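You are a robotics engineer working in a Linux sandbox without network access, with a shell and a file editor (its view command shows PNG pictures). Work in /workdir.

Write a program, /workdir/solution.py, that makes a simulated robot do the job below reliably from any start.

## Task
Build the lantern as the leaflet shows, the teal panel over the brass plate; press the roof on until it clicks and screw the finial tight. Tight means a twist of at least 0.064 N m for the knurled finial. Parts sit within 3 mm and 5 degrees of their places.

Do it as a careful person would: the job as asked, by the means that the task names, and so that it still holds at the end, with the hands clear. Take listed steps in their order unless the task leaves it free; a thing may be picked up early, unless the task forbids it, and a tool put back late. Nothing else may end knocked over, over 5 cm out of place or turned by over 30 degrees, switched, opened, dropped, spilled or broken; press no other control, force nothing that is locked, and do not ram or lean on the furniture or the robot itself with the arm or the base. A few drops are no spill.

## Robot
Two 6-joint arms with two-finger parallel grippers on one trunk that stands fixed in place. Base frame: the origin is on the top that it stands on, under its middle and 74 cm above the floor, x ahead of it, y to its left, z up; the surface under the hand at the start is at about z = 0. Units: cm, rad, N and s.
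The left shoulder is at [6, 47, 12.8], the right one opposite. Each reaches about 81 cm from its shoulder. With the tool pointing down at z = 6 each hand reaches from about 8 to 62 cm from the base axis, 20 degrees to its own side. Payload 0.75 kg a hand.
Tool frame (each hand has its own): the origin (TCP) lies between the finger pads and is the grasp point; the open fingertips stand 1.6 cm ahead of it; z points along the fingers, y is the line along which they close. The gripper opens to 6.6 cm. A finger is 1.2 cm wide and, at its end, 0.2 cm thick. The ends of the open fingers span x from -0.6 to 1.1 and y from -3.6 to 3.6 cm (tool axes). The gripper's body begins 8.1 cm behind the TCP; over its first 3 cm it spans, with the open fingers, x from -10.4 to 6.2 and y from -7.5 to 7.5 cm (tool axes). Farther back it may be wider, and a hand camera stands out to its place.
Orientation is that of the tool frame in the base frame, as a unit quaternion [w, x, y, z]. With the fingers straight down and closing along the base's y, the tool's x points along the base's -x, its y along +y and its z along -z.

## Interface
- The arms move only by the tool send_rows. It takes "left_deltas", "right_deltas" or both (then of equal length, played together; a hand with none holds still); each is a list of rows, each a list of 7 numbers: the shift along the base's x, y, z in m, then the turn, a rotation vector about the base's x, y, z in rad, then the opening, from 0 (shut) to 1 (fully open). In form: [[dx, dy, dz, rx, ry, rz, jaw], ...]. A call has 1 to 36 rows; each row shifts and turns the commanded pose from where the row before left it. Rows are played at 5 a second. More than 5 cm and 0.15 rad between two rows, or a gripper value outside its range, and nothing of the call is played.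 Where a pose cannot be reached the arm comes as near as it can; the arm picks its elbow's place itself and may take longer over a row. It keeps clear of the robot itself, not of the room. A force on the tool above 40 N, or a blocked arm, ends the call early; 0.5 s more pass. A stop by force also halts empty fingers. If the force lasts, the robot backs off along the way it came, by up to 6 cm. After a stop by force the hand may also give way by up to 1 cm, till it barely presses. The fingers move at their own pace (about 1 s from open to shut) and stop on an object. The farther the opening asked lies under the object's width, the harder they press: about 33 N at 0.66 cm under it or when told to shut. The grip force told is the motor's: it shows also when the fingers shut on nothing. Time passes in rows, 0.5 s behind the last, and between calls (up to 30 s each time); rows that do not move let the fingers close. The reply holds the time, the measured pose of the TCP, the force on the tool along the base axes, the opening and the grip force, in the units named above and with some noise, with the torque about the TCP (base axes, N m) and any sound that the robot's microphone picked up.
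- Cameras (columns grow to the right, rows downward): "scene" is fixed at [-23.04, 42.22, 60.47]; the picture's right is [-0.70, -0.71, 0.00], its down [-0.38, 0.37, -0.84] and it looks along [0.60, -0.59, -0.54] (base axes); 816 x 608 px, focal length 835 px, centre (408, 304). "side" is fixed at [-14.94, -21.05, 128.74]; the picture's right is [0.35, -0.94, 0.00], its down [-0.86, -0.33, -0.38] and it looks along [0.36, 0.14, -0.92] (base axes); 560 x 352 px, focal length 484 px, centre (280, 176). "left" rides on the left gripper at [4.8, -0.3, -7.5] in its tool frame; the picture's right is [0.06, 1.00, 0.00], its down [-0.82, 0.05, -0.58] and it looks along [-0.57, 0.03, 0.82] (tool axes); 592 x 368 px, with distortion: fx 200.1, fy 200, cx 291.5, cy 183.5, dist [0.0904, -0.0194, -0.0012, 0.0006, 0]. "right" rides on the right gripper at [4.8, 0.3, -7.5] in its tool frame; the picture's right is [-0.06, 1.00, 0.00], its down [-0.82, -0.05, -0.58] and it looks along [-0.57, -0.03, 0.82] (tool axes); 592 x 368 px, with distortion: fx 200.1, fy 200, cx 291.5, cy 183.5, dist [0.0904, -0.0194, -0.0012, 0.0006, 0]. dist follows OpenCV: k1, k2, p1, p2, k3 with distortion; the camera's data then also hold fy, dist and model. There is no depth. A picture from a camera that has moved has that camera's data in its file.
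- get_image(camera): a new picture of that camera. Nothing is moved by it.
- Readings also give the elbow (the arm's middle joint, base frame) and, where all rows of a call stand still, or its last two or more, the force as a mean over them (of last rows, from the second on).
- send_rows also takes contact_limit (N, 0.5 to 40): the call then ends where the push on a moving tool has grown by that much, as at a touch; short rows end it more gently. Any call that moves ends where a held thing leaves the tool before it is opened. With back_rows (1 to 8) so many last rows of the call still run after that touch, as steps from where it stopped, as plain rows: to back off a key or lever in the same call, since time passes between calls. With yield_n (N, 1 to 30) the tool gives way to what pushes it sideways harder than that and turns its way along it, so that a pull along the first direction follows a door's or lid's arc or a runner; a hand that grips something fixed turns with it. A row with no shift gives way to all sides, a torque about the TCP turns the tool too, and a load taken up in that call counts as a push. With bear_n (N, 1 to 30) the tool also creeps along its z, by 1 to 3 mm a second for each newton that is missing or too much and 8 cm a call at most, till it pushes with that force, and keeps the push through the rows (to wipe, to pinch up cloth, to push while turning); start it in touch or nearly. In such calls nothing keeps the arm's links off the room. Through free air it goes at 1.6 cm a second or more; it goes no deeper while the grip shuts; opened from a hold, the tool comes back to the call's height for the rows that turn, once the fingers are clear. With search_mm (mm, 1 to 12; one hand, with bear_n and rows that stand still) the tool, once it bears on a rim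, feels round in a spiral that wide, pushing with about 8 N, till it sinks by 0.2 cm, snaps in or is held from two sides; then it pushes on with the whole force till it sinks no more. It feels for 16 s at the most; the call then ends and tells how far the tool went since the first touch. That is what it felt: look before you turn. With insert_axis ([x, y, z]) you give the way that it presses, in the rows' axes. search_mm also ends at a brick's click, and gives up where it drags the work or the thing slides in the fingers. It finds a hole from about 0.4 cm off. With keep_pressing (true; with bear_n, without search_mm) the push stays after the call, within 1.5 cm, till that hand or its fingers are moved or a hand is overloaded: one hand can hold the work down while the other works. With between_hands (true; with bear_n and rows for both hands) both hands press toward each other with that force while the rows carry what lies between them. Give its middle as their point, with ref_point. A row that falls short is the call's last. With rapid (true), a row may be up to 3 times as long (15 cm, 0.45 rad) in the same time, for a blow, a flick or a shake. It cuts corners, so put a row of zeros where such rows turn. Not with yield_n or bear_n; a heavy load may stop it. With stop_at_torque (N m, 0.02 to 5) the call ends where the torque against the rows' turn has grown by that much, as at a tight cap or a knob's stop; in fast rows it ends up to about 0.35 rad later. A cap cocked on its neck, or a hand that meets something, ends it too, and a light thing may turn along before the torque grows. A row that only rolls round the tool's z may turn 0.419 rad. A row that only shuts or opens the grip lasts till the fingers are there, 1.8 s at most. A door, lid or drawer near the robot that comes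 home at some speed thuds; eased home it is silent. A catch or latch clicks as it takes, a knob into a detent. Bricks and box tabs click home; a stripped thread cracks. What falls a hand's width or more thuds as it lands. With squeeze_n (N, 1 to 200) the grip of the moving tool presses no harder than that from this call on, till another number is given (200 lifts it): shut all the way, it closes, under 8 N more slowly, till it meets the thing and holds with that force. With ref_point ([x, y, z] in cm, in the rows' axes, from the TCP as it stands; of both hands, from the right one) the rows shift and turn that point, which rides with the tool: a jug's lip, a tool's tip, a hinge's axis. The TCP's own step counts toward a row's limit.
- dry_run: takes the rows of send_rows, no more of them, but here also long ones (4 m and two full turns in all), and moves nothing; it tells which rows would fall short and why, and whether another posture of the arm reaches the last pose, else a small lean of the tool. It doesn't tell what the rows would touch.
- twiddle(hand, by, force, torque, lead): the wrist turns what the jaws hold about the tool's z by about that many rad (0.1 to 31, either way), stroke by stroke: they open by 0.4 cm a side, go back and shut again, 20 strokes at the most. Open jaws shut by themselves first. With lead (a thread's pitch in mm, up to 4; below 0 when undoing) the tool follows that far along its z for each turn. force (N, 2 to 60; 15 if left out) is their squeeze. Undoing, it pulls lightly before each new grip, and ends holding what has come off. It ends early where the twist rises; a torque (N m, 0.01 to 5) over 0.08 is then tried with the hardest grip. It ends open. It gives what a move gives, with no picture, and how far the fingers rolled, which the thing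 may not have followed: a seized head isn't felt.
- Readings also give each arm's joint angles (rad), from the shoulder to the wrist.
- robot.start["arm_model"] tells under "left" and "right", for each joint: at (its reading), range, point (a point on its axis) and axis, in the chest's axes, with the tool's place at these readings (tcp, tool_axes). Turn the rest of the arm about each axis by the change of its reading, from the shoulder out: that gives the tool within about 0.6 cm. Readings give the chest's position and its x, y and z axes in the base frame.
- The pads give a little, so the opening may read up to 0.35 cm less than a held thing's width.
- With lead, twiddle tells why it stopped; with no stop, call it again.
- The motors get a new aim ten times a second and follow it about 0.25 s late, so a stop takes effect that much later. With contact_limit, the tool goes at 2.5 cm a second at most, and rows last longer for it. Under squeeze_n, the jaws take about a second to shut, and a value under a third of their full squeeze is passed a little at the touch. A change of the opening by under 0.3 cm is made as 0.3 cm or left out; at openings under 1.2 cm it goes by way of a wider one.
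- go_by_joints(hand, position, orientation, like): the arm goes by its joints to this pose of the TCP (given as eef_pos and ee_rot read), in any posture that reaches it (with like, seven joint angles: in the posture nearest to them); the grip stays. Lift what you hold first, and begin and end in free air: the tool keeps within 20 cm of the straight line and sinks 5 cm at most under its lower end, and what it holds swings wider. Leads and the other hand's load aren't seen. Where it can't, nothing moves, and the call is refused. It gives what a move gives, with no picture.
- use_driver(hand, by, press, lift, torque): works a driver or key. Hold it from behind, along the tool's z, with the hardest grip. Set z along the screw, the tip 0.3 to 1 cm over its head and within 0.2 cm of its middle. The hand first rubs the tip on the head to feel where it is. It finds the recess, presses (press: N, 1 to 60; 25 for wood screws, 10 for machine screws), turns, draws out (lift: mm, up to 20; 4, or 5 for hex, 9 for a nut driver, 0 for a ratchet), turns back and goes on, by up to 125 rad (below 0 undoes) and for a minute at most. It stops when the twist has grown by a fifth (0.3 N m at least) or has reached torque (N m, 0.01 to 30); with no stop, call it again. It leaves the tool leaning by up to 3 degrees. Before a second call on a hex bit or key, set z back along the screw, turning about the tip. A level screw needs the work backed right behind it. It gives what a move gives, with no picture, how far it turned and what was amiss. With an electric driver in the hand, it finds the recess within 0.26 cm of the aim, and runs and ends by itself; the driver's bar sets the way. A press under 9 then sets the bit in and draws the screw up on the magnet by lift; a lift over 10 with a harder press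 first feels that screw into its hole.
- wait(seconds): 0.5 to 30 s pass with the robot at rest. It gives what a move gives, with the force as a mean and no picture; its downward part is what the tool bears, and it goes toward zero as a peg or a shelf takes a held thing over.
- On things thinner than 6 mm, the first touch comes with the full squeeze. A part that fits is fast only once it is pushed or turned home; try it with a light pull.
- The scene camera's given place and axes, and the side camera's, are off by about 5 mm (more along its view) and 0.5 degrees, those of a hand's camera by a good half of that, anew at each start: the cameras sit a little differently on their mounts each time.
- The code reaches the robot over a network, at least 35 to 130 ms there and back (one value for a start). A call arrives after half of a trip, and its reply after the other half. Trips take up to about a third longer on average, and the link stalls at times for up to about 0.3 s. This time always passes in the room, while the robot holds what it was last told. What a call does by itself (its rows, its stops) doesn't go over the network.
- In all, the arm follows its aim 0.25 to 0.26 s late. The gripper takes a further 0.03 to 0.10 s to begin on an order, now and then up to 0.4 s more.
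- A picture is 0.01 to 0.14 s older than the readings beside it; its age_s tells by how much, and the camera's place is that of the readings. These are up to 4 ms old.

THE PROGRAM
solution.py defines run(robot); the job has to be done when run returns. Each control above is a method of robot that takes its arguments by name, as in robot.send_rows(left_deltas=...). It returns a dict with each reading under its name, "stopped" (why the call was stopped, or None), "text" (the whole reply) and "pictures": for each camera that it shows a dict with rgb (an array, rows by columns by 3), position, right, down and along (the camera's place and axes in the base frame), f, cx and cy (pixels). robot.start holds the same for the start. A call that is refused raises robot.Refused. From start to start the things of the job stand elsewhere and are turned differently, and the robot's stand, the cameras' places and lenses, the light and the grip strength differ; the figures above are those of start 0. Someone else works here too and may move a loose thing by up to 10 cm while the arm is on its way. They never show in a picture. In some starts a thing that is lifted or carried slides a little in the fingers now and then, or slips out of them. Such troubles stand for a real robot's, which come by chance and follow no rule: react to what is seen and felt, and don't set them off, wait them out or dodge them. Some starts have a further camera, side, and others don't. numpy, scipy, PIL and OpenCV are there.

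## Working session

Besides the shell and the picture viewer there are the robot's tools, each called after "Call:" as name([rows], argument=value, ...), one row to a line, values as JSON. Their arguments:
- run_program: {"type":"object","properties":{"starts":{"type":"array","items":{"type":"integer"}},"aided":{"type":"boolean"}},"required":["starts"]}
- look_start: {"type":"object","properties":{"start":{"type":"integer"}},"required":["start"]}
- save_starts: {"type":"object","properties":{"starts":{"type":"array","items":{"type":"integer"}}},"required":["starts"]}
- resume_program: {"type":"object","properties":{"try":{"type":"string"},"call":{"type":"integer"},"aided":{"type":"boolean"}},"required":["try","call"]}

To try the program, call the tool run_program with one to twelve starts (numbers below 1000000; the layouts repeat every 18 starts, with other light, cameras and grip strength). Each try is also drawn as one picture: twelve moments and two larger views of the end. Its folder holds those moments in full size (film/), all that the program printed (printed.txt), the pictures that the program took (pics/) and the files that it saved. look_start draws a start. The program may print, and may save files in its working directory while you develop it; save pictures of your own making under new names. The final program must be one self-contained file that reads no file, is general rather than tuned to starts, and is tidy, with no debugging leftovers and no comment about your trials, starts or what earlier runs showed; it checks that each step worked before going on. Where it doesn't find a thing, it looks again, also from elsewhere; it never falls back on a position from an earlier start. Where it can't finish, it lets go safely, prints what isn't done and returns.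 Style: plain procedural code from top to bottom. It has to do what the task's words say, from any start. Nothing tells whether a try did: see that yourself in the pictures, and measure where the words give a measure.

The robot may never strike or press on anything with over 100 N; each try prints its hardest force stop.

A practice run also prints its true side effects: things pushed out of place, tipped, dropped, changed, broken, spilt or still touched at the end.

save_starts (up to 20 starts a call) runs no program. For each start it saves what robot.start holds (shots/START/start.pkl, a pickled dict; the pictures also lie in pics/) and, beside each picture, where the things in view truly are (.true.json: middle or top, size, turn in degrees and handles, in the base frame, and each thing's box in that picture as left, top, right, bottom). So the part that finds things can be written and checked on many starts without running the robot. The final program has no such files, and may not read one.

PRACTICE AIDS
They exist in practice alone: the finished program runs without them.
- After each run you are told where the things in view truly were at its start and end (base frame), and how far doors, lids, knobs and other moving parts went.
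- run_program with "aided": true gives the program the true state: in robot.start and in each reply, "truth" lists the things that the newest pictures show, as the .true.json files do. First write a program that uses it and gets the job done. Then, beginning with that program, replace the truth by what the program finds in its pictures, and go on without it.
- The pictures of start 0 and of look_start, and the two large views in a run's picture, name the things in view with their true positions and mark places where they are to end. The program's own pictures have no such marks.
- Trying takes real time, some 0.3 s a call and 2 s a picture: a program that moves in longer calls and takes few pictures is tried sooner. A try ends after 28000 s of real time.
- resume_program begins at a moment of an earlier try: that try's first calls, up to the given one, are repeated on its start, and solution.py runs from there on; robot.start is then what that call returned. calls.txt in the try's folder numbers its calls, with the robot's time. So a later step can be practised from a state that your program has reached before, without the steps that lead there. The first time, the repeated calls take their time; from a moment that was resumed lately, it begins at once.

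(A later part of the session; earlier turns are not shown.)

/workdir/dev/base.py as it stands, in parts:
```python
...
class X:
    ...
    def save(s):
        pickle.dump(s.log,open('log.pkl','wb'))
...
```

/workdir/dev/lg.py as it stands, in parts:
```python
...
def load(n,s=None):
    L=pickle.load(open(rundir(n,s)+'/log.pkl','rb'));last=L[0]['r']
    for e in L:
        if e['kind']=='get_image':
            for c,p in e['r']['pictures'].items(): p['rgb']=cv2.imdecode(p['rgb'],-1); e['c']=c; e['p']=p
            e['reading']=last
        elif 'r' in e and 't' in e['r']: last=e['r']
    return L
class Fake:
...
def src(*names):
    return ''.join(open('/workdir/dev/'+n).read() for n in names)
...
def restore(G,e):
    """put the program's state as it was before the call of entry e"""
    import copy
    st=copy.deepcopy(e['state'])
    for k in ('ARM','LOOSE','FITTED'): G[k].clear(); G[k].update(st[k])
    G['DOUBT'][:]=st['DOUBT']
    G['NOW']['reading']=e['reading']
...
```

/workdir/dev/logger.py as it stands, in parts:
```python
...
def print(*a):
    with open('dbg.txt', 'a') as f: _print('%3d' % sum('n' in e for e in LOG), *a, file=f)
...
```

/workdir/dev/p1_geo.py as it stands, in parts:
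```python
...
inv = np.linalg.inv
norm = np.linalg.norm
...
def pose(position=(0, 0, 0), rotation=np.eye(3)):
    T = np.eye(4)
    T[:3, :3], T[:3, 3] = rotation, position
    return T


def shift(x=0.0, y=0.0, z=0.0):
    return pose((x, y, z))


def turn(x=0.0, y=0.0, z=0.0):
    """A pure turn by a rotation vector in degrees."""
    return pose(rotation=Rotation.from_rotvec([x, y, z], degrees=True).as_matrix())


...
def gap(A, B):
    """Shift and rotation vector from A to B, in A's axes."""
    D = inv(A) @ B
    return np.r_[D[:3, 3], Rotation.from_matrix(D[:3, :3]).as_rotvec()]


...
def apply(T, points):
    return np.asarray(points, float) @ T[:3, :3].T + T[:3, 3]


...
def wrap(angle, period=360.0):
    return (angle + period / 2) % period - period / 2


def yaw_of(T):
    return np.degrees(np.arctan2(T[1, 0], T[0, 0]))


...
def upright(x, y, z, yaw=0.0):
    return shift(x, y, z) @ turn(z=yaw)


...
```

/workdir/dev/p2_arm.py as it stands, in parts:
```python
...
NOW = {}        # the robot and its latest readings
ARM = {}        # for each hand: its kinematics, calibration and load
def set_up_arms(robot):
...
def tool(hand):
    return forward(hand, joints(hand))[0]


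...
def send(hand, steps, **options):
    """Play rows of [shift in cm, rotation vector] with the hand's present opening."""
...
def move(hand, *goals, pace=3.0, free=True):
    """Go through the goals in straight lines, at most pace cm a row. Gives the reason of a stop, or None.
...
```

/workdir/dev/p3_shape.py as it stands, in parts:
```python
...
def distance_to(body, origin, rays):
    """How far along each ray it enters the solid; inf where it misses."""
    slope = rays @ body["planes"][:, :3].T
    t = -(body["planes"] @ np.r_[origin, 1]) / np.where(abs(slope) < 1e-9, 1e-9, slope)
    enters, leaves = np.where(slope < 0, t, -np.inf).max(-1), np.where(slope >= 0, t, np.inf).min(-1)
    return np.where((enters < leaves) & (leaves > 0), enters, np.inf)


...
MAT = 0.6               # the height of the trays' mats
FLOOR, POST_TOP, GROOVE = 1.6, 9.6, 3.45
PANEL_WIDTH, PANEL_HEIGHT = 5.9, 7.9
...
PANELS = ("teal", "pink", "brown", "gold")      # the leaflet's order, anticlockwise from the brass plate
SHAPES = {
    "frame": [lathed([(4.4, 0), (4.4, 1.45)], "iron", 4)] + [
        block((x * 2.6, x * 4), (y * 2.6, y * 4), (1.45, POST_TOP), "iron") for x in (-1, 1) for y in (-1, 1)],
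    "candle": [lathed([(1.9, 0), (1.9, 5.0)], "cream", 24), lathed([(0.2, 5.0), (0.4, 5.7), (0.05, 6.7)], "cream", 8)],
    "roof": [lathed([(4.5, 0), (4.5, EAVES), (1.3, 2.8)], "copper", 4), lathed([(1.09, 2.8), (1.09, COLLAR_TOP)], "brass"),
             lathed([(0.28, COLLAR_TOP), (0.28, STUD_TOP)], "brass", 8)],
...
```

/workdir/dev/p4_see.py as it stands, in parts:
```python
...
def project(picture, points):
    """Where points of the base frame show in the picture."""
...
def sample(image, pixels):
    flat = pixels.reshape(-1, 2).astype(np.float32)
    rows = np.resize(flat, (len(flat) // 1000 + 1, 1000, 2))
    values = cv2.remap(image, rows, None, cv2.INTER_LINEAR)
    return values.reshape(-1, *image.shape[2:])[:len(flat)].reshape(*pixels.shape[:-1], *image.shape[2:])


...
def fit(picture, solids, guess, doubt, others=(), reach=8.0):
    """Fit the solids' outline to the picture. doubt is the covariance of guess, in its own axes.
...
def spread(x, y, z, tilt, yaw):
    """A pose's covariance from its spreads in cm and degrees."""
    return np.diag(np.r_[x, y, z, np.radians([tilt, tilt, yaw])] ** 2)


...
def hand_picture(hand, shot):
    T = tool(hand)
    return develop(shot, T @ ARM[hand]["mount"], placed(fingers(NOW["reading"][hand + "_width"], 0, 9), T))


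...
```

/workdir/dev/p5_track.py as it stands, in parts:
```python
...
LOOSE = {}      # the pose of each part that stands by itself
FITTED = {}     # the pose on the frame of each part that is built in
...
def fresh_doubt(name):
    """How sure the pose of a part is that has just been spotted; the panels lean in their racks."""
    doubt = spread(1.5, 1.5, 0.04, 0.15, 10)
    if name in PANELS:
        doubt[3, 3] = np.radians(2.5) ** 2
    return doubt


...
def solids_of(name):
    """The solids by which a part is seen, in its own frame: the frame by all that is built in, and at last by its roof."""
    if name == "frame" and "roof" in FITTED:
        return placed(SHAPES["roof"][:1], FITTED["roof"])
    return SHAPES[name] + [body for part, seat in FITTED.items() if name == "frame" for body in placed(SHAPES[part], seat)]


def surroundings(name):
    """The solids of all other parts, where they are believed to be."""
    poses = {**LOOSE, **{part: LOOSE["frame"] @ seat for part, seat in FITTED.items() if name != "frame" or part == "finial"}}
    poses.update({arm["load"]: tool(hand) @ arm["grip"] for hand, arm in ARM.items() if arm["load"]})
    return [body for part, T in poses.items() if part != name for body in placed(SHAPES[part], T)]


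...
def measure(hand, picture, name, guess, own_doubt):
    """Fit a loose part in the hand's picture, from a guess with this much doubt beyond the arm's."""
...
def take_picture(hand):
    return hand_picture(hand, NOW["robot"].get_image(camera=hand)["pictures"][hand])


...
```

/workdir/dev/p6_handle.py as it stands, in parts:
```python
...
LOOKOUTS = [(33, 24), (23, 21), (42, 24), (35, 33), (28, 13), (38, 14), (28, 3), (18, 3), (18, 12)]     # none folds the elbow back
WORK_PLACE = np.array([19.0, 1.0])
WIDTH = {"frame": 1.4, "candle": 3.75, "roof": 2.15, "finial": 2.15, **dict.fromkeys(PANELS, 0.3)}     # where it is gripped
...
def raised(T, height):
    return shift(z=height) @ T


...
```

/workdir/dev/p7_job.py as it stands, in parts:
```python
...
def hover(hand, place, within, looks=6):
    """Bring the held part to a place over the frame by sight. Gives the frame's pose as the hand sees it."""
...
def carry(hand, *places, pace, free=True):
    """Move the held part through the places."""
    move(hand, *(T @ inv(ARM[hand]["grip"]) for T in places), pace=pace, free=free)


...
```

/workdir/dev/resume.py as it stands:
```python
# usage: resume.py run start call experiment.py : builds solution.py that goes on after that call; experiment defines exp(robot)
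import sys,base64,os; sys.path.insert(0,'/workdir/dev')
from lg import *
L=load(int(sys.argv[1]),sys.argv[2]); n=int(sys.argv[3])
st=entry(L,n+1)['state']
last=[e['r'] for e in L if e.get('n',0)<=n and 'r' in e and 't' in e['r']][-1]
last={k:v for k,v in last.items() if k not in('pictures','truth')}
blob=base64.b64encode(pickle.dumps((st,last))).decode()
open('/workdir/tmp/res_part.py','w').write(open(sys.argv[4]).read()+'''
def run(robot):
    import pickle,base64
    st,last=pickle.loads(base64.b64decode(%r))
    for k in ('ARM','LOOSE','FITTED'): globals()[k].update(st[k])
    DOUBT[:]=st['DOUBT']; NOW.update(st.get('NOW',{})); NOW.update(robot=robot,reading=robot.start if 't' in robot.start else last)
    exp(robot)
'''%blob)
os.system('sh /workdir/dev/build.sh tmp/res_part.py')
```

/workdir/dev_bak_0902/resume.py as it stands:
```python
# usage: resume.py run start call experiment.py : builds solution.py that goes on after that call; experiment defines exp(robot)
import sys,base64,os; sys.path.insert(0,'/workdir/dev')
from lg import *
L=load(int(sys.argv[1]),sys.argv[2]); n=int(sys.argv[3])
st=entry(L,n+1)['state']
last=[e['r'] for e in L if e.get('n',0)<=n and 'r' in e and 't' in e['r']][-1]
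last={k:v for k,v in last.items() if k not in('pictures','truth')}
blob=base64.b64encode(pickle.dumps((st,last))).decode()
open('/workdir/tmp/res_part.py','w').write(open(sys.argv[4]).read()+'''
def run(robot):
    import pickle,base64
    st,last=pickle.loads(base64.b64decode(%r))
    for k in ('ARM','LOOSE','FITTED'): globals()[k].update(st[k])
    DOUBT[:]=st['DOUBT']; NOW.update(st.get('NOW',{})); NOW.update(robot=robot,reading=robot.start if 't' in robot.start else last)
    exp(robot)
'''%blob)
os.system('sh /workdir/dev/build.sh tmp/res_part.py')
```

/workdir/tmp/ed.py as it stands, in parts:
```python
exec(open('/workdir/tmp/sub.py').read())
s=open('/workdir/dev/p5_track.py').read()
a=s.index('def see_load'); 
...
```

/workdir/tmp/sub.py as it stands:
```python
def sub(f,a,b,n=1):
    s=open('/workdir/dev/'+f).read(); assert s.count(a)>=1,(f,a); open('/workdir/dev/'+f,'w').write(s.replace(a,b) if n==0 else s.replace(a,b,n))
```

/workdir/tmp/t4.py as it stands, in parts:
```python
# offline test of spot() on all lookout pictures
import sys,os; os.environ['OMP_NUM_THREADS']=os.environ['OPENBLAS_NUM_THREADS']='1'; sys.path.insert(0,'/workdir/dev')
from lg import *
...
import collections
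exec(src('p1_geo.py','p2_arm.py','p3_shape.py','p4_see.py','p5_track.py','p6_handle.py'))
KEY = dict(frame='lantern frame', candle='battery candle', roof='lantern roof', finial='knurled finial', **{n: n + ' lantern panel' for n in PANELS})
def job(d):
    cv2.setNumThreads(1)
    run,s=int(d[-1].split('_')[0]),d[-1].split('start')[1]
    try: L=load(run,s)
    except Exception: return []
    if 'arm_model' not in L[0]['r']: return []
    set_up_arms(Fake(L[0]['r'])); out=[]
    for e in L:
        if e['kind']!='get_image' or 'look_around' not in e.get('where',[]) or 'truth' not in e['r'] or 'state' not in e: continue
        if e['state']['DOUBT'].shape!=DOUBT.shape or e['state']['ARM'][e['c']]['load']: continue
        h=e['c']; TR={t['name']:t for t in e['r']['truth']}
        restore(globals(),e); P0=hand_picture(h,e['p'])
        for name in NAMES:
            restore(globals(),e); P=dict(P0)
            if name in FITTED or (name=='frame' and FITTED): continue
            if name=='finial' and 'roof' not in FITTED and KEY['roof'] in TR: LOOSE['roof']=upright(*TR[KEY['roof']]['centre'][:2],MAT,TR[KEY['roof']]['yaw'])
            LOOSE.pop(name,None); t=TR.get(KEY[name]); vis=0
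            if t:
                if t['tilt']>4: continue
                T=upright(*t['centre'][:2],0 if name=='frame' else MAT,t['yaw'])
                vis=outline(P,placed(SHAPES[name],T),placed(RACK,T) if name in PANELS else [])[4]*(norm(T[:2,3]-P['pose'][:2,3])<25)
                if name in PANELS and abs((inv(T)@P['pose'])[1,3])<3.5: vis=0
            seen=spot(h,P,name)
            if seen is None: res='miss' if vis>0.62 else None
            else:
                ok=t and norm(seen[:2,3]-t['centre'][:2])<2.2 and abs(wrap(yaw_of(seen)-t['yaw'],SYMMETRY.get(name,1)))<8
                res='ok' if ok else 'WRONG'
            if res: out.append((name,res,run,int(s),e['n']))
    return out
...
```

Call:
run_program(starts=[18,21,22,24,26,28,33,35], aided=true)

```text
start 18: the program ran to its end; ended at 34 s after 24 calls; force stops 0; side effects: none; picture: runs/027_start18/film.png
truly, at the start (base frame, cm): lantern frame middle [26.9, -8.7, 4.8], turned 23.0 degrees; teal lantern panel middle [36.8, 16.6, 4.5], turned -98.0 degrees; pink lantern panel middle [26.6, 18.0, 4.5], turned -98.0 degrees; brown lantern panel middle [41.5, 15.9, 4.5], turned -98.0 degrees; gold lantern panel middle [31.6, 17.3, 4.5], turned -98.0 degrees; battery candle middle [27.1, -28.5, 3.9], turned -86.0 degrees; lantern roof middle [37.5, -34.9, 3.2], turned -86.0 degrees; knurled finial middle [27.1, -37.5, 2.1], turned -86.0 degrees; panel tray middle [34.2, 16.9, 0.9], turned -98.0 degrees; lantern tray middle [32.9, -34.1, 0.6], turned -86.0 degrees; fretwork lantern leaflet middle [59.8, -5.7, 13.3], turned -90.0 degrees
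truly, at the end (base frame, cm): lantern frame middle [26.9, -8.7, 4.8], turned 23.0 degrees; teal lantern panel middle [36.8, 16.6, 4.5], turned -98.0 degrees; pink lantern panel middle [26.6, 18.0, 4.5], turned -98.0 degrees; brown lantern panel middle [41.5, 15.9, 4.5], turned -98.0 degrees; gold lantern panel middle [31.6, 17.3, 4.5], turned -98.0 degrees; battery candle middle [27.1, -28.5, 3.9], turned -86.0 degrees; lantern roof middle [37.5, -34.9, 3.2], turned -86.0 degrees; knurled finial middle [27.1, -37.5, 2.1], turned -86.0 degrees; panel tray middle [34.2, 16.9, 0.9], turned -98.0 degrees; pink t-shirt middle [31.5, 50.7, 2.2], its own corners (two of the hem, then the upper outer ends) [[33.8, 45.7, 0.3], [30.9, 51.1, 0.2], [37.7, 54.0, 0.1], [20.0, 46.3, 0.2]], the middle of its top edge [28.0, 55.2, 0.2], 22% lying open; fretwork lantern leaflet middle [59.8, -5.7, 13.3], turned -90.0 degrees; lantern tray middle [32.9, -34.1, 0.6], turned -86.0 degrees
real 32 s, cpu 7 s

start 21: the program ran to its end; ended at 32 s after 24 calls; force stops 0; side effects: none; picture: runs/027_start21/film.png
truly, at the start (base frame, cm): lantern frame middle [32.4, 1.4, 4.8], turned 88.0 degrees; teal lantern panel middle [37.1, 24.1, 4.5], turned -92.0 degrees; pink lantern panel middle [26.8, 24.5, 4.5], turned -92.0 degrees; brown lantern panel middle [41.8, 23.9, 4.5], turned -92.0 degrees; gold lantern panel middle [31.8, 24.3, 4.5], turned -92.0 degrees; battery candle middle [30.0, -17.1, 3.9], turned -91.0 degrees; lantern roof middle [39.9, -24.3, 3.2], turned -91.0 degrees; knurled finial middle [29.3, -26.1, 2.1], turned -91.0 degrees; lantern tray middle [35.4, -23.2, 0.6], turned -91.0 degrees; panel tray middle [34.5, 24.2, 0.9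], turned -92.0 degrees; fretwork lantern leaflet middle [61.1, 14.3, 13.3], turned -91.0 degrees; pink t-shirt middle [31.5, 60.7, 2.2], its own corners (two of the hem, then the upper outer ends) [[33.8, 55.6, 0.3], [30.9, 61.1, 0.2], [37.7, 63.9, 0.1], [20.0, 56.3, 0.2]], the middle of its top edge [28.0, 65.2, 0.2], 22% lying open
truly, at the end (base frame, cm): lantern frame middle [32.4, 1.4, 4.8], turned 88.0 degrees; teal lantern panel middle [37.1, 24.1, 4.5], turned -92.0 degrees; pink lantern panel middle [26.8, 24.5, 4.5], turned -92.0 degrees; brown lantern panel middle [41.8, 23.9, 4.5], turned -92.0 degrees; gold lantern panel middle [31.8, 24.3, 4.5], turned -92.0 degrees; battery candle middle [30.0, -17.1, 3.9], turned -91.0 degrees; lantern roof middle [39.9, -24.3, 3.2], turned -91.0 degrees; knurled finial middle [29.3, -26.1, 2.1], turned -91.0 degrees; panel tray middle [34.5, 24.2, 0.9], turned -92.0 degrees; lantern tray middle [35.4, -23.2, 0.6], turned -91.0 degrees; fretwork lantern leaflet middle [61.1, 14.3, 13.3], turned -91.0 degrees; pink t-shirt middle [31.5, 60.7, 2.2], its own corners (two of the hem, then the upper outer ends) [[33.8, 55.6, 0.3], [30.9, 61.1, 0.2], [37.7, 63.9, 0.1], [20.0, 56.3, 0.2]], the middle of its top edge [28.0, 65.2, 0.2], 22% lying open
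real 23 s, cpu 6 s

start 22: the program ran to its end; ended at 34 s after 24 calls; force stops 0; side effects: none; picture: runs/027_start22/film.png
truly, at the start (base frame, cm): lantern frame middle [26.0, 0.7, 4.8], turned 66.0 degrees; teal lantern panel middle [37.9, 23.0, 4.5], turned -91.0 degrees; pink lantern panel middle [27.6, 23.1, 4.5], turned -91.0 degrees; brown lantern panel middle [42.6, 22.9, 4.5], turned -91.0 degrees; gold lantern panel middle [32.6, 23.0, 4.5], turned -91.0 degrees; battery candle middle [28.6, -21.1, 3.9], turned -84.0 degrees; lantern roof middle [39.2, -27.1, 3.2], turned -84.0 degrees; knurled finial middle [28.9, -30.1, 2.1], turned -84.0 degrees; panel tray middle [35.3, 23.0, 0.9], turned -91.0 degrees; lantern tray middle [34.6, -26.6, 0.6], turned -84.0 degrees; fretwork lantern leaflet middle [61.6, -5.0, 13.3], turned -90.0 degrees; pink t-shirt middle [31.5, 50.7, 2.2], its own corners (two of the hem, then the upper outer ends) [[33.8, 45.7, 0.3], [30.9, 51.1, 0.2], [37.7, 54.0, 0.1], [20.0, 46.3, 0.2]], the middle of its top edge [28.0, 55.2, 0.2], 22% lying open
truly, at the end (base frame, cm): lantern frame middle [26.0, 0.7, 4.8], turned 66.0 degrees; teal lantern panel middle [37.9, 23.0, 4.5], turned -91.0 degrees; pink lantern panel middle [27.6, 23.1, 4.5], turned -91.0 degrees; brown lantern panel middle [42.6, 22.9, 4.5], turned -91.0 degrees; gold lantern panel middle [32.6, 23.0, 4.5], turned -91.0 degrees; battery candle middle [28.6, -21.1, 3.9], turned -84.0 degrees; lantern roof middle [39.2, -27.1, 3.2], turned -84.0 degrees; knurled finial middle [28.9, -30.1, 2.1], turned -84.0 degrees; panel tray middle [35.3, 23.0, 0.9], turned -91.0 degrees; pink t-shirt middle [31.5, 50.7, 2.2],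 its own corners (two of the hem, then the upper outer ends) [[33.8, 45.7, 0.3], [30.9, 51.1, 0.2], [37.7, 54.0, 0.1], [20.0, 46.3, 0.2]], the middle of its top edge [28.0, 55.2, 0.2], 22% lying open; lantern tray middle [34.6, -26.6, 0.6], turned -84.0 degrees; fretwork lantern leaflet middle [61.6, -5.0, 13.3], turned -90.0 degrees
real 26 s, cpu 7 s

start 24: the program ran to its end; ended at 33 s after 24 calls; force stops 0; side effects: none; picture: runs/027_start24/film.png
truly, at the start (base frame, cm): lantern frame middle [34.2, -6.3, 4.8], turned 104.0 degrees; teal lantern panel middle [36.4, 19.2, 4.5], turned -95.0 degrees; pink lantern panel middle [26.1, 20.1, 4.5], turned -95.0 degrees; brown lantern panel middle [41.1, 18.8, 4.5], turned -95.0 degrees; gold lantern panel middle [31.1, 19.6, 4.5], turned -95.0 degrees; battery candle middle [27.0, -26.2, 3.9], turned -86.0 degrees; lantern roof middle [37.5, -32.4, 3.2], turned -86.0 degrees; knurled finial middle [27.2, -35.2, 2.1], turned -86.0 degrees; panel tray middle [33.7, 19.4, 0.9], turned -95.0 degrees; lantern tray middle [33.0, -31.8, 0.6], turned -86.0 degrees; fretwork lantern leaflet middle [59.9, -9.3, 13.3], turned -89.0 degrees; pink t-shirt middle [31.5, 45.7, 2.2], its own corners (two of the hem, then the upper outer ends) [[33.8, 40.6, 0.3], [30.9, 46.1, 0.2], [37.7, 48.9, 0.1], [20.0, 41.3, 0.2]], the middle of its top edge [28.0, 50.2, 0.2], 22% lying open
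truly, at the end (base frame, cm): lantern frame middle [34.2, -6.3, 4.8], turned 104.0 degrees; teal lantern panel middle [36.4, 19.2, 4.5], turned -95.0 degrees; pink lantern panel middle [26.1, 20.1, 4.5], turned -95.0 degrees; brown lantern panel middle [41.1, 18.8, 4.5], turned -95.0 degrees; gold lantern panel middle [31.1, 19.6, 4.5], turned -95.0 degrees; battery candle middle [27.0, -26.2, 3.9], turned -86.0 degrees; lantern roof middle [37.5, -32.4, 3.2], turned -86.0 degrees; knurled finial middle [27.2, -35.2, 2.1], turned -86.0 degrees; panel tray middle [33.7, 19.4, 0.9], turned -95.0 degrees; pink t-shirt middle [31.5, 45.7, 2.2], its own corners (two of the hem, then the upper outer ends) [[33.8, 40.6, 0.3], [30.9, 46.1, 0.2], [37.7, 48.9, 0.1], [20.0, 41.3, 0.2]], the middle of its top edge [28.0, 50.2, 0.2], 22% lying open; fretwork lantern leaflet middle [59.9, -9.3, 13.3], turned -89.0 degrees; lantern tray middle [33.0, -31.8, 0.6], turned -86.0 degrees
real 32 s, cpu 7 s

start 26: the program ran to its end; ended at 35 s after 24 calls; force stops 0; side effects: none; picture: runs/027_start26/film.png
truly, at the start (base frame, cm): lantern frame middle [34.2, 4.1, 4.8], turned 127.0 degrees; teal lantern panel middle [37.0, 30.0, 4.5], turned -89.0 degrees; pink lantern panel middle [26.7, 29.9, 4.5], turned -89.0 degrees; brown lantern panel middle [41.7, 30.0, 4.5], turned -89.0 degrees; gold lantern panel middle [31.7, 29.9, 4.5], turned -89.0 degrees; battery candle middle [27.3, -18.0, 3.9], turned -80.0 degrees; lantern roof middle [38.4, -23.3, 3.2], turned -80.0 degrees; knurled finial middle [28.3, -27.0, 2.1], turned -80.0 degrees; panel tray middle [34.4, 29.9, 0.9], turned -89.0 degrees; fretwork lantern leaflet middle [60.5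, 3.1, 13.3], turned -93.0 degrees; lantern tray middle [33.8, -23.0, 0.6], turned -80.0 degrees; pink t-shirt middle [31.5, 60.7, 2.2], its own corners (two of the hem, then the upper outer ends) [[33.8, 55.6, 0.3], [30.9, 61.1, 0.2], [37.7, 63.9, 0.1], [20.0, 56.3, 0.2]], the middle of its top edge [28.0, 65.2, 0.2], 22% lying open
truly, at the end (base frame, cm): lantern frame middle [34.2, 4.1, 4.8], turned 127.0 degrees; teal lantern panel middle [37.0, 30.0, 4.5], turned -89.0 degrees; pink lantern panel middle [26.7, 29.9, 4.5], turned -89.0 degrees; brown lantern panel middle [41.7, 30.0, 4.5], turned -89.0 degrees; gold lantern panel middle [31.7, 29.9, 4.5], turned -89.0 degrees; battery candle middle [27.3, -18.0, 3.9], turned -80.0 degrees; lantern roof middle [38.4, -23.3, 3.2], turned -80.0 degrees; knurled finial middle [28.3, -27.0, 2.1], turned -80.0 degrees; panel tray middle [34.4, 29.9, 0.9], turned -89.0 degrees; lantern tray middle [33.8, -23.0, 0.6], turned -80.0 degrees; fretwork lantern leaflet middle [60.5, 3.1, 13.3], turned -93.0 degrees; pink t-shirt middle [31.5, 60.7, 2.2], its own corners (two of the hem, then the upper outer ends) [[33.8, 55.6, 0.3], [30.9, 61.1, 0.2], [37.7, 63.9, 0.1], [20.0, 56.3, 0.2]], the middle of its top edge [28.0, 65.2, 0.2], 22% lying open
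real 27 s, cpu 8 s

start 28: the program ran to its end; ended at 33 s after 24 calls; force stops 0; side effects: none; picture: runs/027_start28/film.png
truly, at the start (base frame, cm): lantern frame middle [34.9, -9.0, 4.8], turned 22.0 degrees; teal lantern panel middle [36.4, 18.2, 4.5], turned -91.0 degrees; pink lantern panel middle [26.1, 18.4, 4.5], turned -91.0 degrees; brown lantern panel middle [41.1, 18.1, 4.5], turned -91.0 degrees; gold lantern panel middle [31.1, 18.3, 4.5], turned -91.0 degrees; battery candle middle [26.4, -27.2, 3.9], turned -88.0 degrees; lantern roof middle [36.6, -34.0, 3.2], turned -88.0 degrees; knurled finial middle [26.2, -36.2, 2.1], turned -88.0 degrees; panel tray middle [33.7, 18.2, 0.9], turned -91.0 degrees; fretwork lantern leaflet middle [58.5, -2.9, 13.3], turned -88.0 degrees; lantern tray middle [32.1, -33.1, 0.6], turned -88.0 degrees; pink t-shirt middle [31.5, 50.7, 2.2], its own corners (two of the hem, then the upper outer ends) [[33.8, 45.7, 0.3], [30.9, 51.1, 0.2], [37.7, 54.0, 0.1], [20.0, 46.3, 0.2]], the middle of its top edge [28.0, 55.2, 0.2], 22% lying open
truly, at the end (base frame, cm): lantern frame middle [34.9, -9.0, 4.8], turned 22.0 degrees; teal lantern panel middle [36.4, 18.2, 4.5], turned -91.0 degrees; pink lantern panel middle [26.1, 18.4, 4.5], turned -91.0 degrees; brown lantern panel middle [41.1, 18.1, 4.5], turned -91.0 degrees; gold lantern panel middle [31.1, 18.3, 4.5], turned -91.0 degrees; battery candle middle [26.4, -27.2, 3.9], turned -88.0 degrees; lantern roof middle [36.6, -34.0, 3.2], turned -88.0 degrees; knurled finial middle [26.2, -36.2, 2.1], turned -88.0 degrees; panel tray middle [33.7, 18.2, 0.9], turned -91.0 degrees; pink t-shirt middle [31.5, 50.7, 2.2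], its own corners (two of the hem, then the upper outer ends) [[33.8, 45.7, 0.3], [30.9, 51.1, 0.2], [37.7, 54.0, 0.1], [20.0, 46.3, 0.2]], the middle of its top edge [28.0, 55.2, 0.2], 22% lying open; fretwork lantern leaflet middle [58.5, -2.9, 13.3], turned -88.0 degrees; lantern tray middle [32.1, -33.1, 0.6], turned -88.0 degrees
real 25 s, cpu 7 s

start 33: the program ran to its end; ended at 34 s after 24 calls; force stops 0; side effects: none; picture: runs/027_start33/film.png
truly, at the start (base frame, cm): lantern frame middle [26.7, 2.4, 4.8], turned 145.0 degrees; teal lantern panel middle [37.2, 23.9, 4.5], turned -91.0 degrees; pink lantern panel middle [26.9, 24.1, 4.5], turned -91.0 degrees; brown lantern panel middle [41.9, 23.9, 4.5], turned -91.0 degrees; gold lantern panel middle [31.9, 24.0, 4.5], turned -91.0 degrees; battery candle middle [27.1, -13.0, 3.9], turned -90.0 degrees; lantern roof middle [37.1, -20.0, 3.2], turned -90.0 degrees; knurled finial middle [26.6, -22.0, 2.1], turned -90.0 degrees; lantern tray middle [32.6, -19.0, 0.6], turned -90.0 degrees; panel tray middle [34.5, 24.0, 0.9], turned -91.0 degrees; fretwork lantern leaflet middle [59.5, 2.5, 13.3], turned -92.0 degrees
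truly, at the end (base frame, cm): lantern frame middle [26.7, 2.4, 4.8], turned 145.0 degrees; teal lantern panel middle [37.2, 23.9, 4.5], turned -91.0 degrees; pink lantern panel middle [26.9, 24.1, 4.5], turned -91.0 degrees; brown lantern panel middle [41.9, 23.9, 4.5], turned -91.0 degrees; gold lantern panel middle [31.9, 24.0, 4.5], turned -91.0 degrees; battery candle middle [27.1, -13.0, 3.9], turned -90.0 degrees; lantern roof middle [37.1, -20.0, 3.2], turned -90.0 degrees; knurled finial middle [26.6, -22.0, 2.1], turned -90.0 degrees; panel tray middle [34.5, 24.0, 0.9], turned -91.0 degrees; lantern tray middle [32.6, -19.0, 0.6], turned -90.0 degrees; fretwork lantern leaflet middle [59.5, 2.5, 13.3], turned -92.0 degrees; pink t-shirt middle [31.5, 60.7, 2.2], its own corners (two of the hem, then the upper outer ends) [[33.8, 55.6, 0.3], [30.9, 61.1, 0.2], [37.7, 63.9, 0.1], [20.0, 56.3, 0.2]], the middle of its top edge [28.0, 65.2, 0.2], 22% lying open
real 31 s, cpu 6 s

start 35: the program ran to its end; ended at 35 s after 24 calls; force stops 0; side effects: none; picture: runs/027_start35/film.png
truly, at the start (base frame, cm): lantern frame middle [33.1, -3.1, 4.8], turned -153.0 degrees; teal lantern panel middle [36.1, 23.3, 4.5], turned -90.0 degrees; pink lantern panel middle [25.8, 23.3, 4.5], turned -90.0 degrees; brown lantern panel middle [40.8, 23.3, 4.5], turned -90.0 degrees; gold lantern panel middle [30.8, 23.3, 4.5], turned -90.0 degrees; battery candle middle [28.6, -23.4, 3.9], turned -87.0 degrees; lantern roof middle [39.0, -29.9, 3.2], turned -87.0 degrees; knurled finial middle [28.6, -32.4, 2.1], turned -87.0 degrees; panel tray middle [33.5, 23.3, 0.9], turned -90.0 degrees; lantern tray middle [34.4, -29.1, 0.6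], turned -87.0 degrees; fretwork lantern leaflet middle [60.4, -7.0, 13.3], turned -93.0 degrees; pink t-shirt middle [31.5, 50.7, 2.2], its own corners (two of the hem, then the upper outer ends) [[33.8, 45.6, 0.3], [30.9, 51.1, 0.2], [37.7, 53.9, 0.1], [20.0, 46.3, 0.2]], the middle of its top edge [28.0, 55.2, 0.2], 22% lying open
truly, at the end (base frame, cm): lantern frame middle [33.1, -3.1, 4.8], turned -153.0 degrees; teal lantern panel middle [36.1, 23.3, 4.5], turned -90.0 degrees; pink lantern panel middle [25.8, 23.3, 4.5], turned -90.0 degrees; brown lantern panel middle [40.8, 23.3, 4.5], turned -90.0 degrees; gold lantern panel middle [30.8, 23.3, 4.5], turned -90.0 degrees; battery candle middle [28.6, -23.4, 3.9], turned -87.0 degrees; lantern roof middle [39.0, -29.9, 3.2], turned -87.0 degrees; knurled finial middle [28.6, -32.4, 2.1], turned -87.0 degrees; panel tray middle [33.5, 23.3, 0.9], turned -90.0 degrees; pink t-shirt middle [31.5, 50.7, 2.2], its own corners (two of the hem, then the upper outer ends) [[33.8, 45.6, 0.3], [30.9, 51.1, 0.2], [37.7, 53.9, 0.1], [20.0, 46.3, 0.2]], the middle of its top edge [28.0, 55.2, 0.2], 22% lying open; fretwork lantern leaflet middle [60.4, -7.0, 13.3], turned -93.0 degrees; lantern tray middle [34.4, -29.1, 0.6], turned -87.0 degrees
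real 32 s, cpu 7 s
```

```bash
cd /workdir && cut -c1-260 runs/027_start18/dbg.txt | head -20; grep -h -E "left (True|False)|right (True|False)" runs/027*/dbg.txt | tr '\n' ' '; echo; python tmp/t4.py 27
cat > tmp/t6.py <<'E'
# gather tones of panel faces / top edges
import sys; sys.path.insert(0,'/workdir/dev')
from lg import *
exec(src('p1_geo.py','p2_arm.py','p3_shape.py','p4_see.py','p5_track.py','p6_handle.py'))
rows=[]
for d in sorted(glob.glob('/workdir/runs/02[3-7]*')):
    run,s=int(d.split('/')[-1][:3]),d.split('start')[1]
    try: L=load(run,s); set_up_arms(Fake(L[0]['r']))
    except Exception: continue
    for e in L:
        if e['kind']!='get_image' or e['c']!='left' or 'truth' not in e['r'] or e['state']['ARM']['left']['load']: continue
        restore(globals(),e); P=hand_picture('left',e['p']); TR={t['name']:t for t in e['r']['truth']}
        tr={n:upright(*TR[n+' lantern panel']['centre'][:2],MAT,TR[n+' lantern panel']['yaw']) for n in PANELS if n+' lantern panel' in TR and n not in FITTED}
        for n,T in tr.items():
            if norm(T[:2,3]-P['pose'][:2,3])>24: continue
            LOOSE.clear(); LOOSE.update(tr); FITTED.clear()
            f=measure('left',P,n,T,fresh_doubt(n))
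            if f['share']<0.55 or f['shown']<0.5 or norm(f['pose'][:2,3]-T[:2,3])>2.5: continue
            T=f['pose']; eye=apply(inv(T),P['pose'][:3,3])
            for kind,pts in (('top',[(x,0,7.9) for x in np.arange(-2.5,2.6,.5)]),('face',[(x,.15*np.sign(eye[1]),z) for x in(-2.55,2.55) for z in np.arange(3,7.5,.7)]+[(x,.15*np.sign(eye[1]),7.2) for x in(-1,0,1)])):
                if kind=='face' and abs(eye[1])<5: continue
                W=apply(T,pts); ok=sample(P['clear'],project(P,W))>.99
                for b in surroundings(n): ok&=distance_to(b,P['pose'][:3,3],W-P['pose'][:3,3])>1
                for t in sample(P['tones'],project(P,W))[ok]: rows.append((PANELS.index(n),kind=='top',int(s),norm(eye),*t))
np.save('tmp/tones.npy',np.array(rows))
E
python tmp/t6.py; python - <<'E'
import numpy as np,cv2
R=np.load('/workdir/tmp/tones.npy'); im=np.full((520,1500,3),255,np.uint8)
COL={"teal": ((-0.46, 0.04, 4.5), (0.15, 0.05, 0.45)),"pink": ((0.26, 0.06, 4.6), (0.07, 0.045, 0.45)),"gold": ((0.16, -0.44, 4.5), (0.1, 0.022, 0.45)),"brown": ((0.21, -0.14, 4.1), (0.06, 0.025, 0.45)),"copper": ((0.34, -0.33, 4.5), (0.07, 0.035, 0.45))}
cs=[(128,128,0),(180,105,255),(30,60,130),(0,180,220)]
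for r in R:
    c=cs[int(r[0])]; 
    for k,(x,y) in enumerate(((r[4],r[5]),(r[4],(r[6]-4.5)/2.5-.25),(r[5]+.25,(r[6]-4.5)/2.5-.25))):
        p=(int(k*500+(300 if k<2 else 250)+x*(380 if k<2 else 450)),int(130-y*480))
        cv2.circle(im,p,1,c if r[1] else tuple(v//2 for v in c),-1)
for n,(t,s) in COL.items(): cv2.ellipse(im,(int(300+t[0]*380),int(130-t[1]*480)),(int(s[0]*2.2*430),int(s[1]*2.2*430)),float(np.degrees(np.arctan2(-t[1]*480,t[0]*380))),0,360,(0,0,255),1)
cv2.circle(im,(300,130),3,(0,0,0),-1)
cv2.imwrite('/workdir/tmp/a.png',im)
np.set_printoptions(precision=2,suppress=True)
for i,n in enumerate(('teal','pink','brown','gold')):
    for top in (1,0):
        X=R[(R[:,0]==i)&(R[:,1]==top)][:,4:]; print(n,top,len(X),*np.percentile(X,[10,50,90],axis=0).T)
E
```

```text
  0 left False
  0 right True
 20 15 right hand would fall short: row 16 (row 16: joint 6 at its end (1 is at the shoulder); short by 0.2 cm and 0.14 rad; no clear posture reaches the last pose from here; it does with the tool turned by [0.07, 0.262, 0.0] rad about the base axes)
 20 16 right hand would fall short: row 16 (row 16: joint 6 at its end (1 is at the shoulder); short by 0.1 cm and 0.122 rad; no clear posture reaches the last pose from here; it does with the tool turned by [0.07, 0.262, 0.0] rad about the base axes)
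 20 17 right hand would fall short: row 16 (row 16: joint 6 at its end (1 is at the shoulder); short by 0.1 cm and 0.087 rad; no clear posture reaches the last pose from here; it does with the tool turned by [0.07, 0.262, 0.0] rad about the base axes)
 20 18 right hand would fall short: row 16 (row 16: joint 6 at its end (1 is at the shoulder); short by 0.2 cm and 0.07 rad; no clear posture reaches the last pose from here; it does with the tool turned by [0.07, 0.262, 0.0] rad about the base axes)
  0 left False   0 right True   0 left True   0 right True   0 left False   0 right False   0 left True   0 right True   0 left False   0 right True   0 left True   0 right True   0 left True   0 right True   0 left False   0 right True 
frame {'ok': 29, 'miss': 2} wrong [] miss [(27, 26, 11), (27, 28, 14)]
candle {'ok': 19, 'WRONG': 4} wrong [(27, 21, 5), (27, 24, 5), (27, 33, 5), (27, 35, 5)] miss []
roof {'ok': 14} wrong [] miss []
finial {'ok': 11, 'miss': 1, 'WRONG': 1} wrong [(27, 33, 9)] miss [(27, 22, 14)]
teal {'ok': 26} wrong [] miss []
pink {'ok': 18, 'miss': 4} wrong [] miss [(27, 21, 5), (27, 22, 5), (27, 22, 9), (27, 24, 5)]
brown {'ok': 20, 'WRONG': 8, 'miss': 3} wrong [(27, 21, 16), (27, 22, 14), (27, 22, 16), (27, 26, 16), (27, 33, 14), (27, 33, 16)] miss [(27, 22, 9), (27, 24, 9), (27, 28, 9)]
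gold {'ok': 11, 'miss': 3} wrong [] miss [(27, 18, 11), (27, 28, 5), (27, 35, 9)]
teal 1 439 [-0.58 -0.44 -0.35] [0.01 0.04 0.07] [4.48 4.98 5.15]
teal 0 272 [-0.63 -0.46 -0.31] [-0.03  0.02  0.05] [4.3  4.54 4.74]
pink 1 499 [0.24 0.28 0.34] [0.05 0.08 0.12] [4.42 5.02 5.22]
pink 0 536 [0.28 0.34 0.37] [-0.02  0.02  0.04] [4.21 4.43 4.58]
brown 1 578 [0.17 0.22 0.29] [-0.22 -0.16 -0.1 ] [3.96 4.6  4.85]
brown 0 609 [0.13 0.22 0.3 ] [-0.24 -0.17 -0.11] [3.85 4.11 4.35]
gold 1 619 [0.12 0.16 0.19] [-0.51 -0.37 -0.27] [4.34 4.93 5.19]
gold 0 549 [0.17 0.2  0.22] [-0.59 -0.49 -0.39] [4.09 4.35 4.57]
```

View /workdir/tmp/a.png

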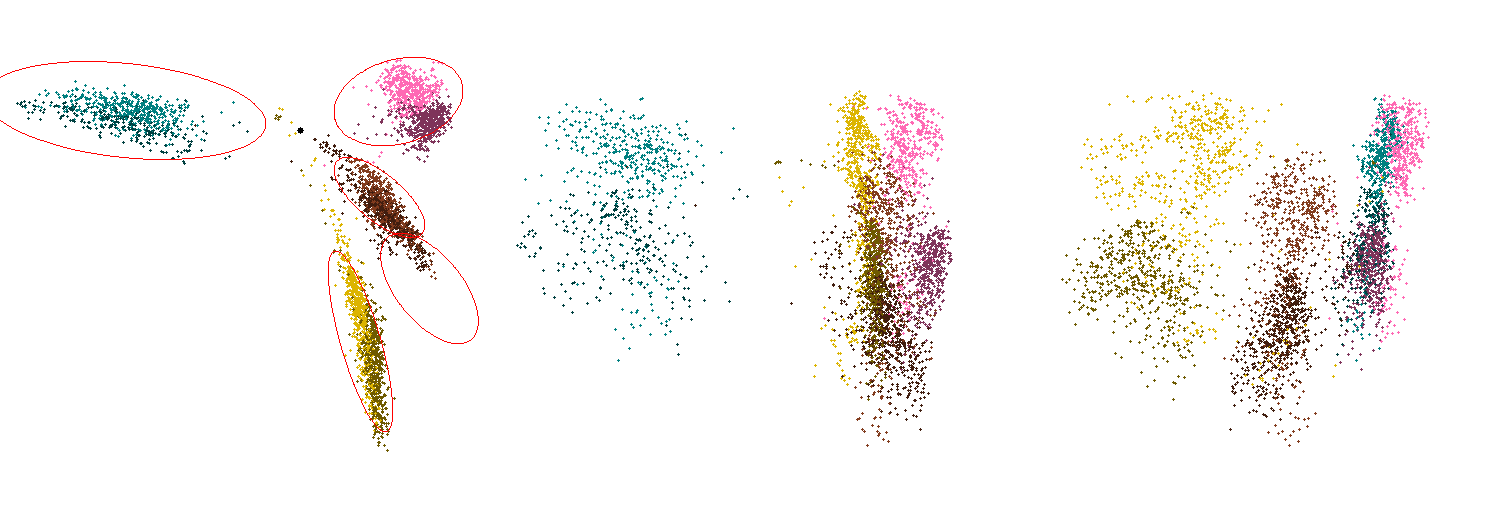

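```bash
cd /workdir && python - <<'E'
exec(open('tmp/sub.py').read())
sub('p4_see.py','((-0.46, 0.04, 4.5), (0.15, 0.05, 0.45))','((-0.46, 0.03, 4.6), (0.15, 0.05, 0.5))')
sub('p4_see.py','((0.26, 0.06, 4.6), (0.07, 0.045, 0.45))','((0.29, 0.045, 4.6), (0.07, 0.045, 0.5))')
sub('p4_see.py','((0.16, -0.44, 4.5), (0.1, 0.022, 0.45))','((0.175, -0.44, 4.55), (0.105, 0.025, 0.5))')
sub('p4_see.py','((0.21, -0.14, 4.1), (0.06, 0.025, 0.45))','((0.22, -0.165, 4.2), (0.065, 0.025, 0.5))')
sub('p6_handle.py','[19.0, 1.0]','[16.5, 0.0]')
s=open('tmp/t4.py').read()
s=s.replace("<2.2 and","<2.8 and").replace("            if name in FITTED or","            if (name in PANELS)!=(h=='left') and name!='frame' and not os.environ.get('ALL'): continue\n            if name in FITTED or")
open('tmp/t4.py','w').write(s)
E
python tmp/t4.py 12 teal pink brown gold;  python tmp/t5.py candle:27:21:5 candle:27:24:5 finial:27:33:9 finial:27:22:14 frame:27:26:11 frame:27:28:14
```

```text
teal {'ok': 35} wrong [] miss []
pink {'ok': 28, 'miss': 5} wrong [] miss [(26, 13, 42), (27, 18, 9), (27, 21, 5), (27, 22, 5), (27, 24, 5)]
brown {'ok': 32, 'miss': 6} wrong [] miss [(26, 12, 74), (26, 13, 42), (27, 22, 9), (27, 24, 9), (27, 28, 9), (27, 35, 9)]
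gold {'ok': 24, 'miss': 2} wrong [] miss [(27, 18, 11), (27, 35, 9)]
candle:27:21:5 true [30.0, -17.1] 0.98/1.00 | (41 24 1 0.85/0.58) (37 24 -2 0.44/0.77) (39 24 -2 0.39/0.23) (31 10 0 0.28/0.85) (20 27 2 0.24/0.79)
candle:27:24:5 true [27.0, -26.2] 0.95/1.00 | (41 19 0 0.73/0.57) (40 21 0 0.15/0.71) (20 28 0 0.28/0.80) (36 20 0 0.38/0.53) (43 18 0 0.22/0.89)
finial:27:33:9 true [26.6, -22.0] 0.33/1.00 | (32 22 0 0.55/1.00) (31 23 1 0.67/1.00) (31 19 0 0.45/1.00) (31 26 0 0.19/1.00)
finial:27:22:14 true [28.9, -30.1] 0.00/1.00 | (40 -29 0 0.98/1.00) (40 -29 0 0.98/1.00) (29 -32 0 1.00/0.35) (40 -29 0 0.98/1.00)
frame:27:26:11 true [34.2, 4.1] 0.96/0.75 | (27 22 0 0.64/0.32) (27 22 0 0.64/0.32) (31 22 0 0.57/0.38) (32 22 0 0.55/0.40) (37 22 0 0.57/0.44)
frame:27:28:14 true [34.9, -9.0] 0.91/1.00 | (28 -34 86 0.32/0.27) (28 -34 86 0.30/0.27) (33 -32 8 0.14/0.25) (37 -34 91 0.11/0.32) (32 -32 8 0.15/0.25)
```

```bash
cd /workdir
cat > tmp/e1.py <<'E'
def exp(robot):
    hand='left'; NOW['heard']=''
    held=inv(LOOSE['frame'])@tool(hand)@ARM[hand]['grip']
    seats=[turn(z=90*k)@upright(0,-GROOVE,FLOOR,y) for k in range(4) for y in (0,180)]
    seat=min(seats,key=lambda S: norm((S-held)[:2,3])+abs(wrap(yaw_of(S)-yaw_of(held)))/10)
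    near=np.sign(ARM[hand]["grip"][0,0]); corner=np.array([near*PANEL_WIDTH/2,0,0])
    def leaning(lean,inward,depth):
        return seat@shift(-near*inward,0,POST_TOP-FLOOR-depth)@pose(corner)@turn(y=near*lean)@pose(-corner)
    def go(frame,*W,pace=0.4):
        carry(hand,*[frame@leaning(*w) for w in W],pace=pace,free=False)
        P=take_picture(hand); G=frame@leaning(*W[-1])
        offs=[apply(tool(hand)@ARM[hand]["grip"]-G,p)@G[:3,:3]*[near,1,1] for p in (corner,-corner)]
        f=fit(P,solids_of('frame'),frame,spread(.3,.3,.2,3,3),surroundings('frame'),6)
        top=apply(inv(frame@seat)@f['pose']@seat,corner+[0,0,8])-corner-[0,0,8]; g=gap(frame@seat,f['pose']@seat)
        print('   ',W[-1],'near',offs[0].round(2),'far z %.2f'%offs[1][2],'| frame',(top*[near,1,1]).round(2),np.degrees(g[3:]).round(1),tr(ARM[hand]['load']).split('F')[0])
        return offs
    for sq in VARIANTS:
        frame=hover(hand,leaning(8,0.15,-0.5),(0.2,0.08))
        offs=go(frame,(8,0.15,0.55))
        if offs[0][2]<0.35 and offs[0][0]>-0.18:
            print('variant',sq)
            send(hand,[np.zeros(6)]*3,squeeze_n=sq)
            for w in ((7,-0.25,0.55),(0,-0.35,0.7),(-2,-0.25,1.6)): go(frame,w)
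            send(hand,[np.zeros(6)]*3,squeeze_n=200)
        bottom=apply(tool(hand)@ARM[hand]["grip"],SHAPES["teal"][0]["corners"])[:,2].min()
        move(hand,raised(tool(hand),POST_TOP+0.8-bottom),pace=0.8)
VARIANTS=(4,2,1,1)
E
python dev/resume.py 26 11 70 tmp/e1.py
```

```text
(no output)
```

Call:
resume_program(try="026_start11", call=70, aided=true)

```text
start 11: the program ran to its end; ended at 177 s after 58 calls; force stops 0; side effects: lan teal is still touched; picture: runs/028_start11/film.png
truly, at the start (base frame, cm): lantern frame middle [34.3, -5.1, 4.8], turned 171.0 degrees; teal lantern panel middle [38.0, 20.4, 4.5], turned -90.0 degrees; pink lantern panel middle [27.7, 20.5, 4.5], turned -90.0 degrees; brown lantern panel middle [42.7, 20.3, 4.5], turned -90.0 degrees; gold lantern panel middle [32.7, 20.4, 4.5], turned -90.0 degrees; battery candle middle [27.1, -24.9, 3.9], turned -84.0 degrees; lantern roof middle [37.8, -30.9, 3.2], turned -84.0 degrees; knurled finial middle [27.5, -33.9, 2.1], turned -84.0 degrees; panel tray middle [35.4, 20.4, 0.9], turned -90.0 degrees; lantern tray middle [33.2, -30.3, 0.6], turned -84.0 degrees; fretwork lantern leaflet middle [60.7, -4.4, 13.3], turned -90.0 degrees
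truly, at the end (base frame, cm): lantern frame middle [20.0, 1.4, 4.8], turned 135.0 degrees; teal lantern panel middle [22.4, 3.7, 14.6], turned -44.0 degrees; pink lantern panel middle [27.7, 20.5, 4.5], turned -90.0 degrees; brown lantern panel middle [42.7, 20.3, 4.5], turned -90.0 degrees; gold lantern panel middle [32.7, 20.4, 4.5], turned -90.0 degrees; battery candle middle [19.9, 1.3, 5.0], turned -41.0 degrees; lantern roof middle [37.8, -30.9, 3.2], turned -84.0 degrees; knurled finial middle [27.5, -33.9, 2.1], turned -84.0 degrees; lantern tray middle [33.2, -30.3, 0.6], turned -84.0 degrees; panel tray middle [35.4, 20.4, 0.9], turned -90.0 degrees; fretwork lantern leaflet middle [60.7, -4.4, 13.3], turned -90.0 degrees
real 58 s, cpu 7 s
```

```bash
cd /workdir && cut -c1-170 runs/028_start11/dbg.txt | sed 's/F\[.*//'
```

```text
  1   hover 0 True [ 0.1  -0.04 -0.2 ] grip [0.32 0.01 6.83] T(0.51 -3.40) z9.9 y0 t8 
  3     (8, 0.15, 0.55) near [-0.03  0.02  0.29] far z 0.30 | frame [-0.02 -0.02  0.07] [0.  0.1 0.1] T(0.44 -3.33) z9.2 y-1 t8 
  3 variant 4
  6     (7, -0.25, 0.55) near [ 0.05 -0.06  0.14] far z 0.15 | frame [ 0.24 -0.01  0.11] [0.  1.7 0.3] T(0.65 -3.41) z9.0 y0 t8 
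  8     (0, -0.35, 0.7) near [-0.03 -0.08  0.3 ] far z 0.33 | frame [ 0.15 -0.1   0.  ] [-0.   0.   1.3] T(0.17 -3.26) z9.1 y-1 t2 
 10     (-2, -0.25, 1.6) near [-0.06 -0.12  0.33] far z 0.36 | frame [-0.01 -0.2   0.03] [0.  0.1 0.2] T(0.01 -3.32) z8.2 y0 t1 
 17   hover 2 True [-0.06 -0.04  0.02] grip [0.16 0.02 6.83] T(0.49 -3.46) z10.1 y1 t8 
 19     (8, 0.15, 0.55) near [0.04 0.04 0.16] far z 0.16 | frame [-0.01  0.01 -0.06] [-0.  -0.1  0. ] T(0.64 -3.32) z9.3 y0 t8 
 19 variant 2
 22     (7, -0.25, 0.55) near [ 0.13 -0.02  0.02] far z 0.01 | frame [-0.   -0.03 -0.02] [-0. -0.  0.] T(0.85 -3.39) z8.9 y0 t12 
 24     (0, -0.35, 0.7) near [0.12 0.   0.1 ] far z 0.11 | frame [ 0.04 -0.04 -0.06] [-0.1 -0.1  0.1] T(0.42 -3.39) z8.8 y0 t5 
 26     (-2, -0.25, 1.6) near [0.13 0.05 0.19] far z 0.19 | frame [ 0.03  0.01 -0.03] [ 0.1 -0.1  0.1] T(0.21 -3.32) z8.0 y0 t2 
 33   hover 2 True [-0.1   0.06  0.18] grip [-0.18  0.01  6.81] T(0.49 -3.32) z10.3 y0 t9 
 35     (8, 0.15, 0.55) near [ 0.09 -0.02  0.05] far z 0.05 | frame [-0.03 -0.    0.01] [ 0.  0. -0.] T(0.64 -3.46) z9.1 y0 t8 
 35 variant 1
 38     (7, -0.25, 0.55) near [0.05 0.01 0.21] far z 0.23 | frame [-0.01 -0.01  0.01] [0.1 0.  0. ] T(0.85 -3.39) z9.1 y0 t11 
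 40     (0, -0.35, 0.7) near [ 0.1  -0.    0.26] far z 0.29 | frame [ 0.07 -0.07 -0.03] [ 0.  -0.2  0. ] T(0.42 -3.39) z9.0 y0 t4 
 42     (-2, -0.25, 1.6) near [0.22 0.04 0.33] far z 0.34 | frame [ 0.08 -0.01 -0.03] [ 0.  -0.2  0.1] T(0.21 -3.32) z8.2 y0 t2 
 47   hover 1 True [ 0.07  0.02 -0.14] grip [-0.7  -0.01  6.8 ] T(0.58 -3.33) z10.0 y-1 t7 
 49     (8, 0.15, 0.55) near [0.01 0.03 0.19] far z 0.20 | frame [ 0.   -0.02 -0.04] [-0.  -0.1  0. ] T(0.58 -3.33) z9.4 y0 t7 
 49 variant 1
 52     (7, -0.25, 0.55) near [-0.09  0.06  0.34] far z 0.38 | frame [0.05 0.03 0.02] [0.1 0.5 0.1] T(0.65 -3.41) z9.4 y0 t9 
 54     (0, -0.35, 0.7) near [-0.06  0.15  0.48] far z 0.54 | frame [ 0.04  0.08 -0.03] [ 0.1 -0.1 -0. ] T(0.30 -3.33) z9.4 y0 t3 
 56     (-2, -0.25, 1.6) near [-0.03  0.11  0.35] far z 0.39 | frame [ 0.02  0.04 -0.07] [ 0.1 -0.1  0. ] T(0.01 -3.32) z8.4 y0 t0 
```

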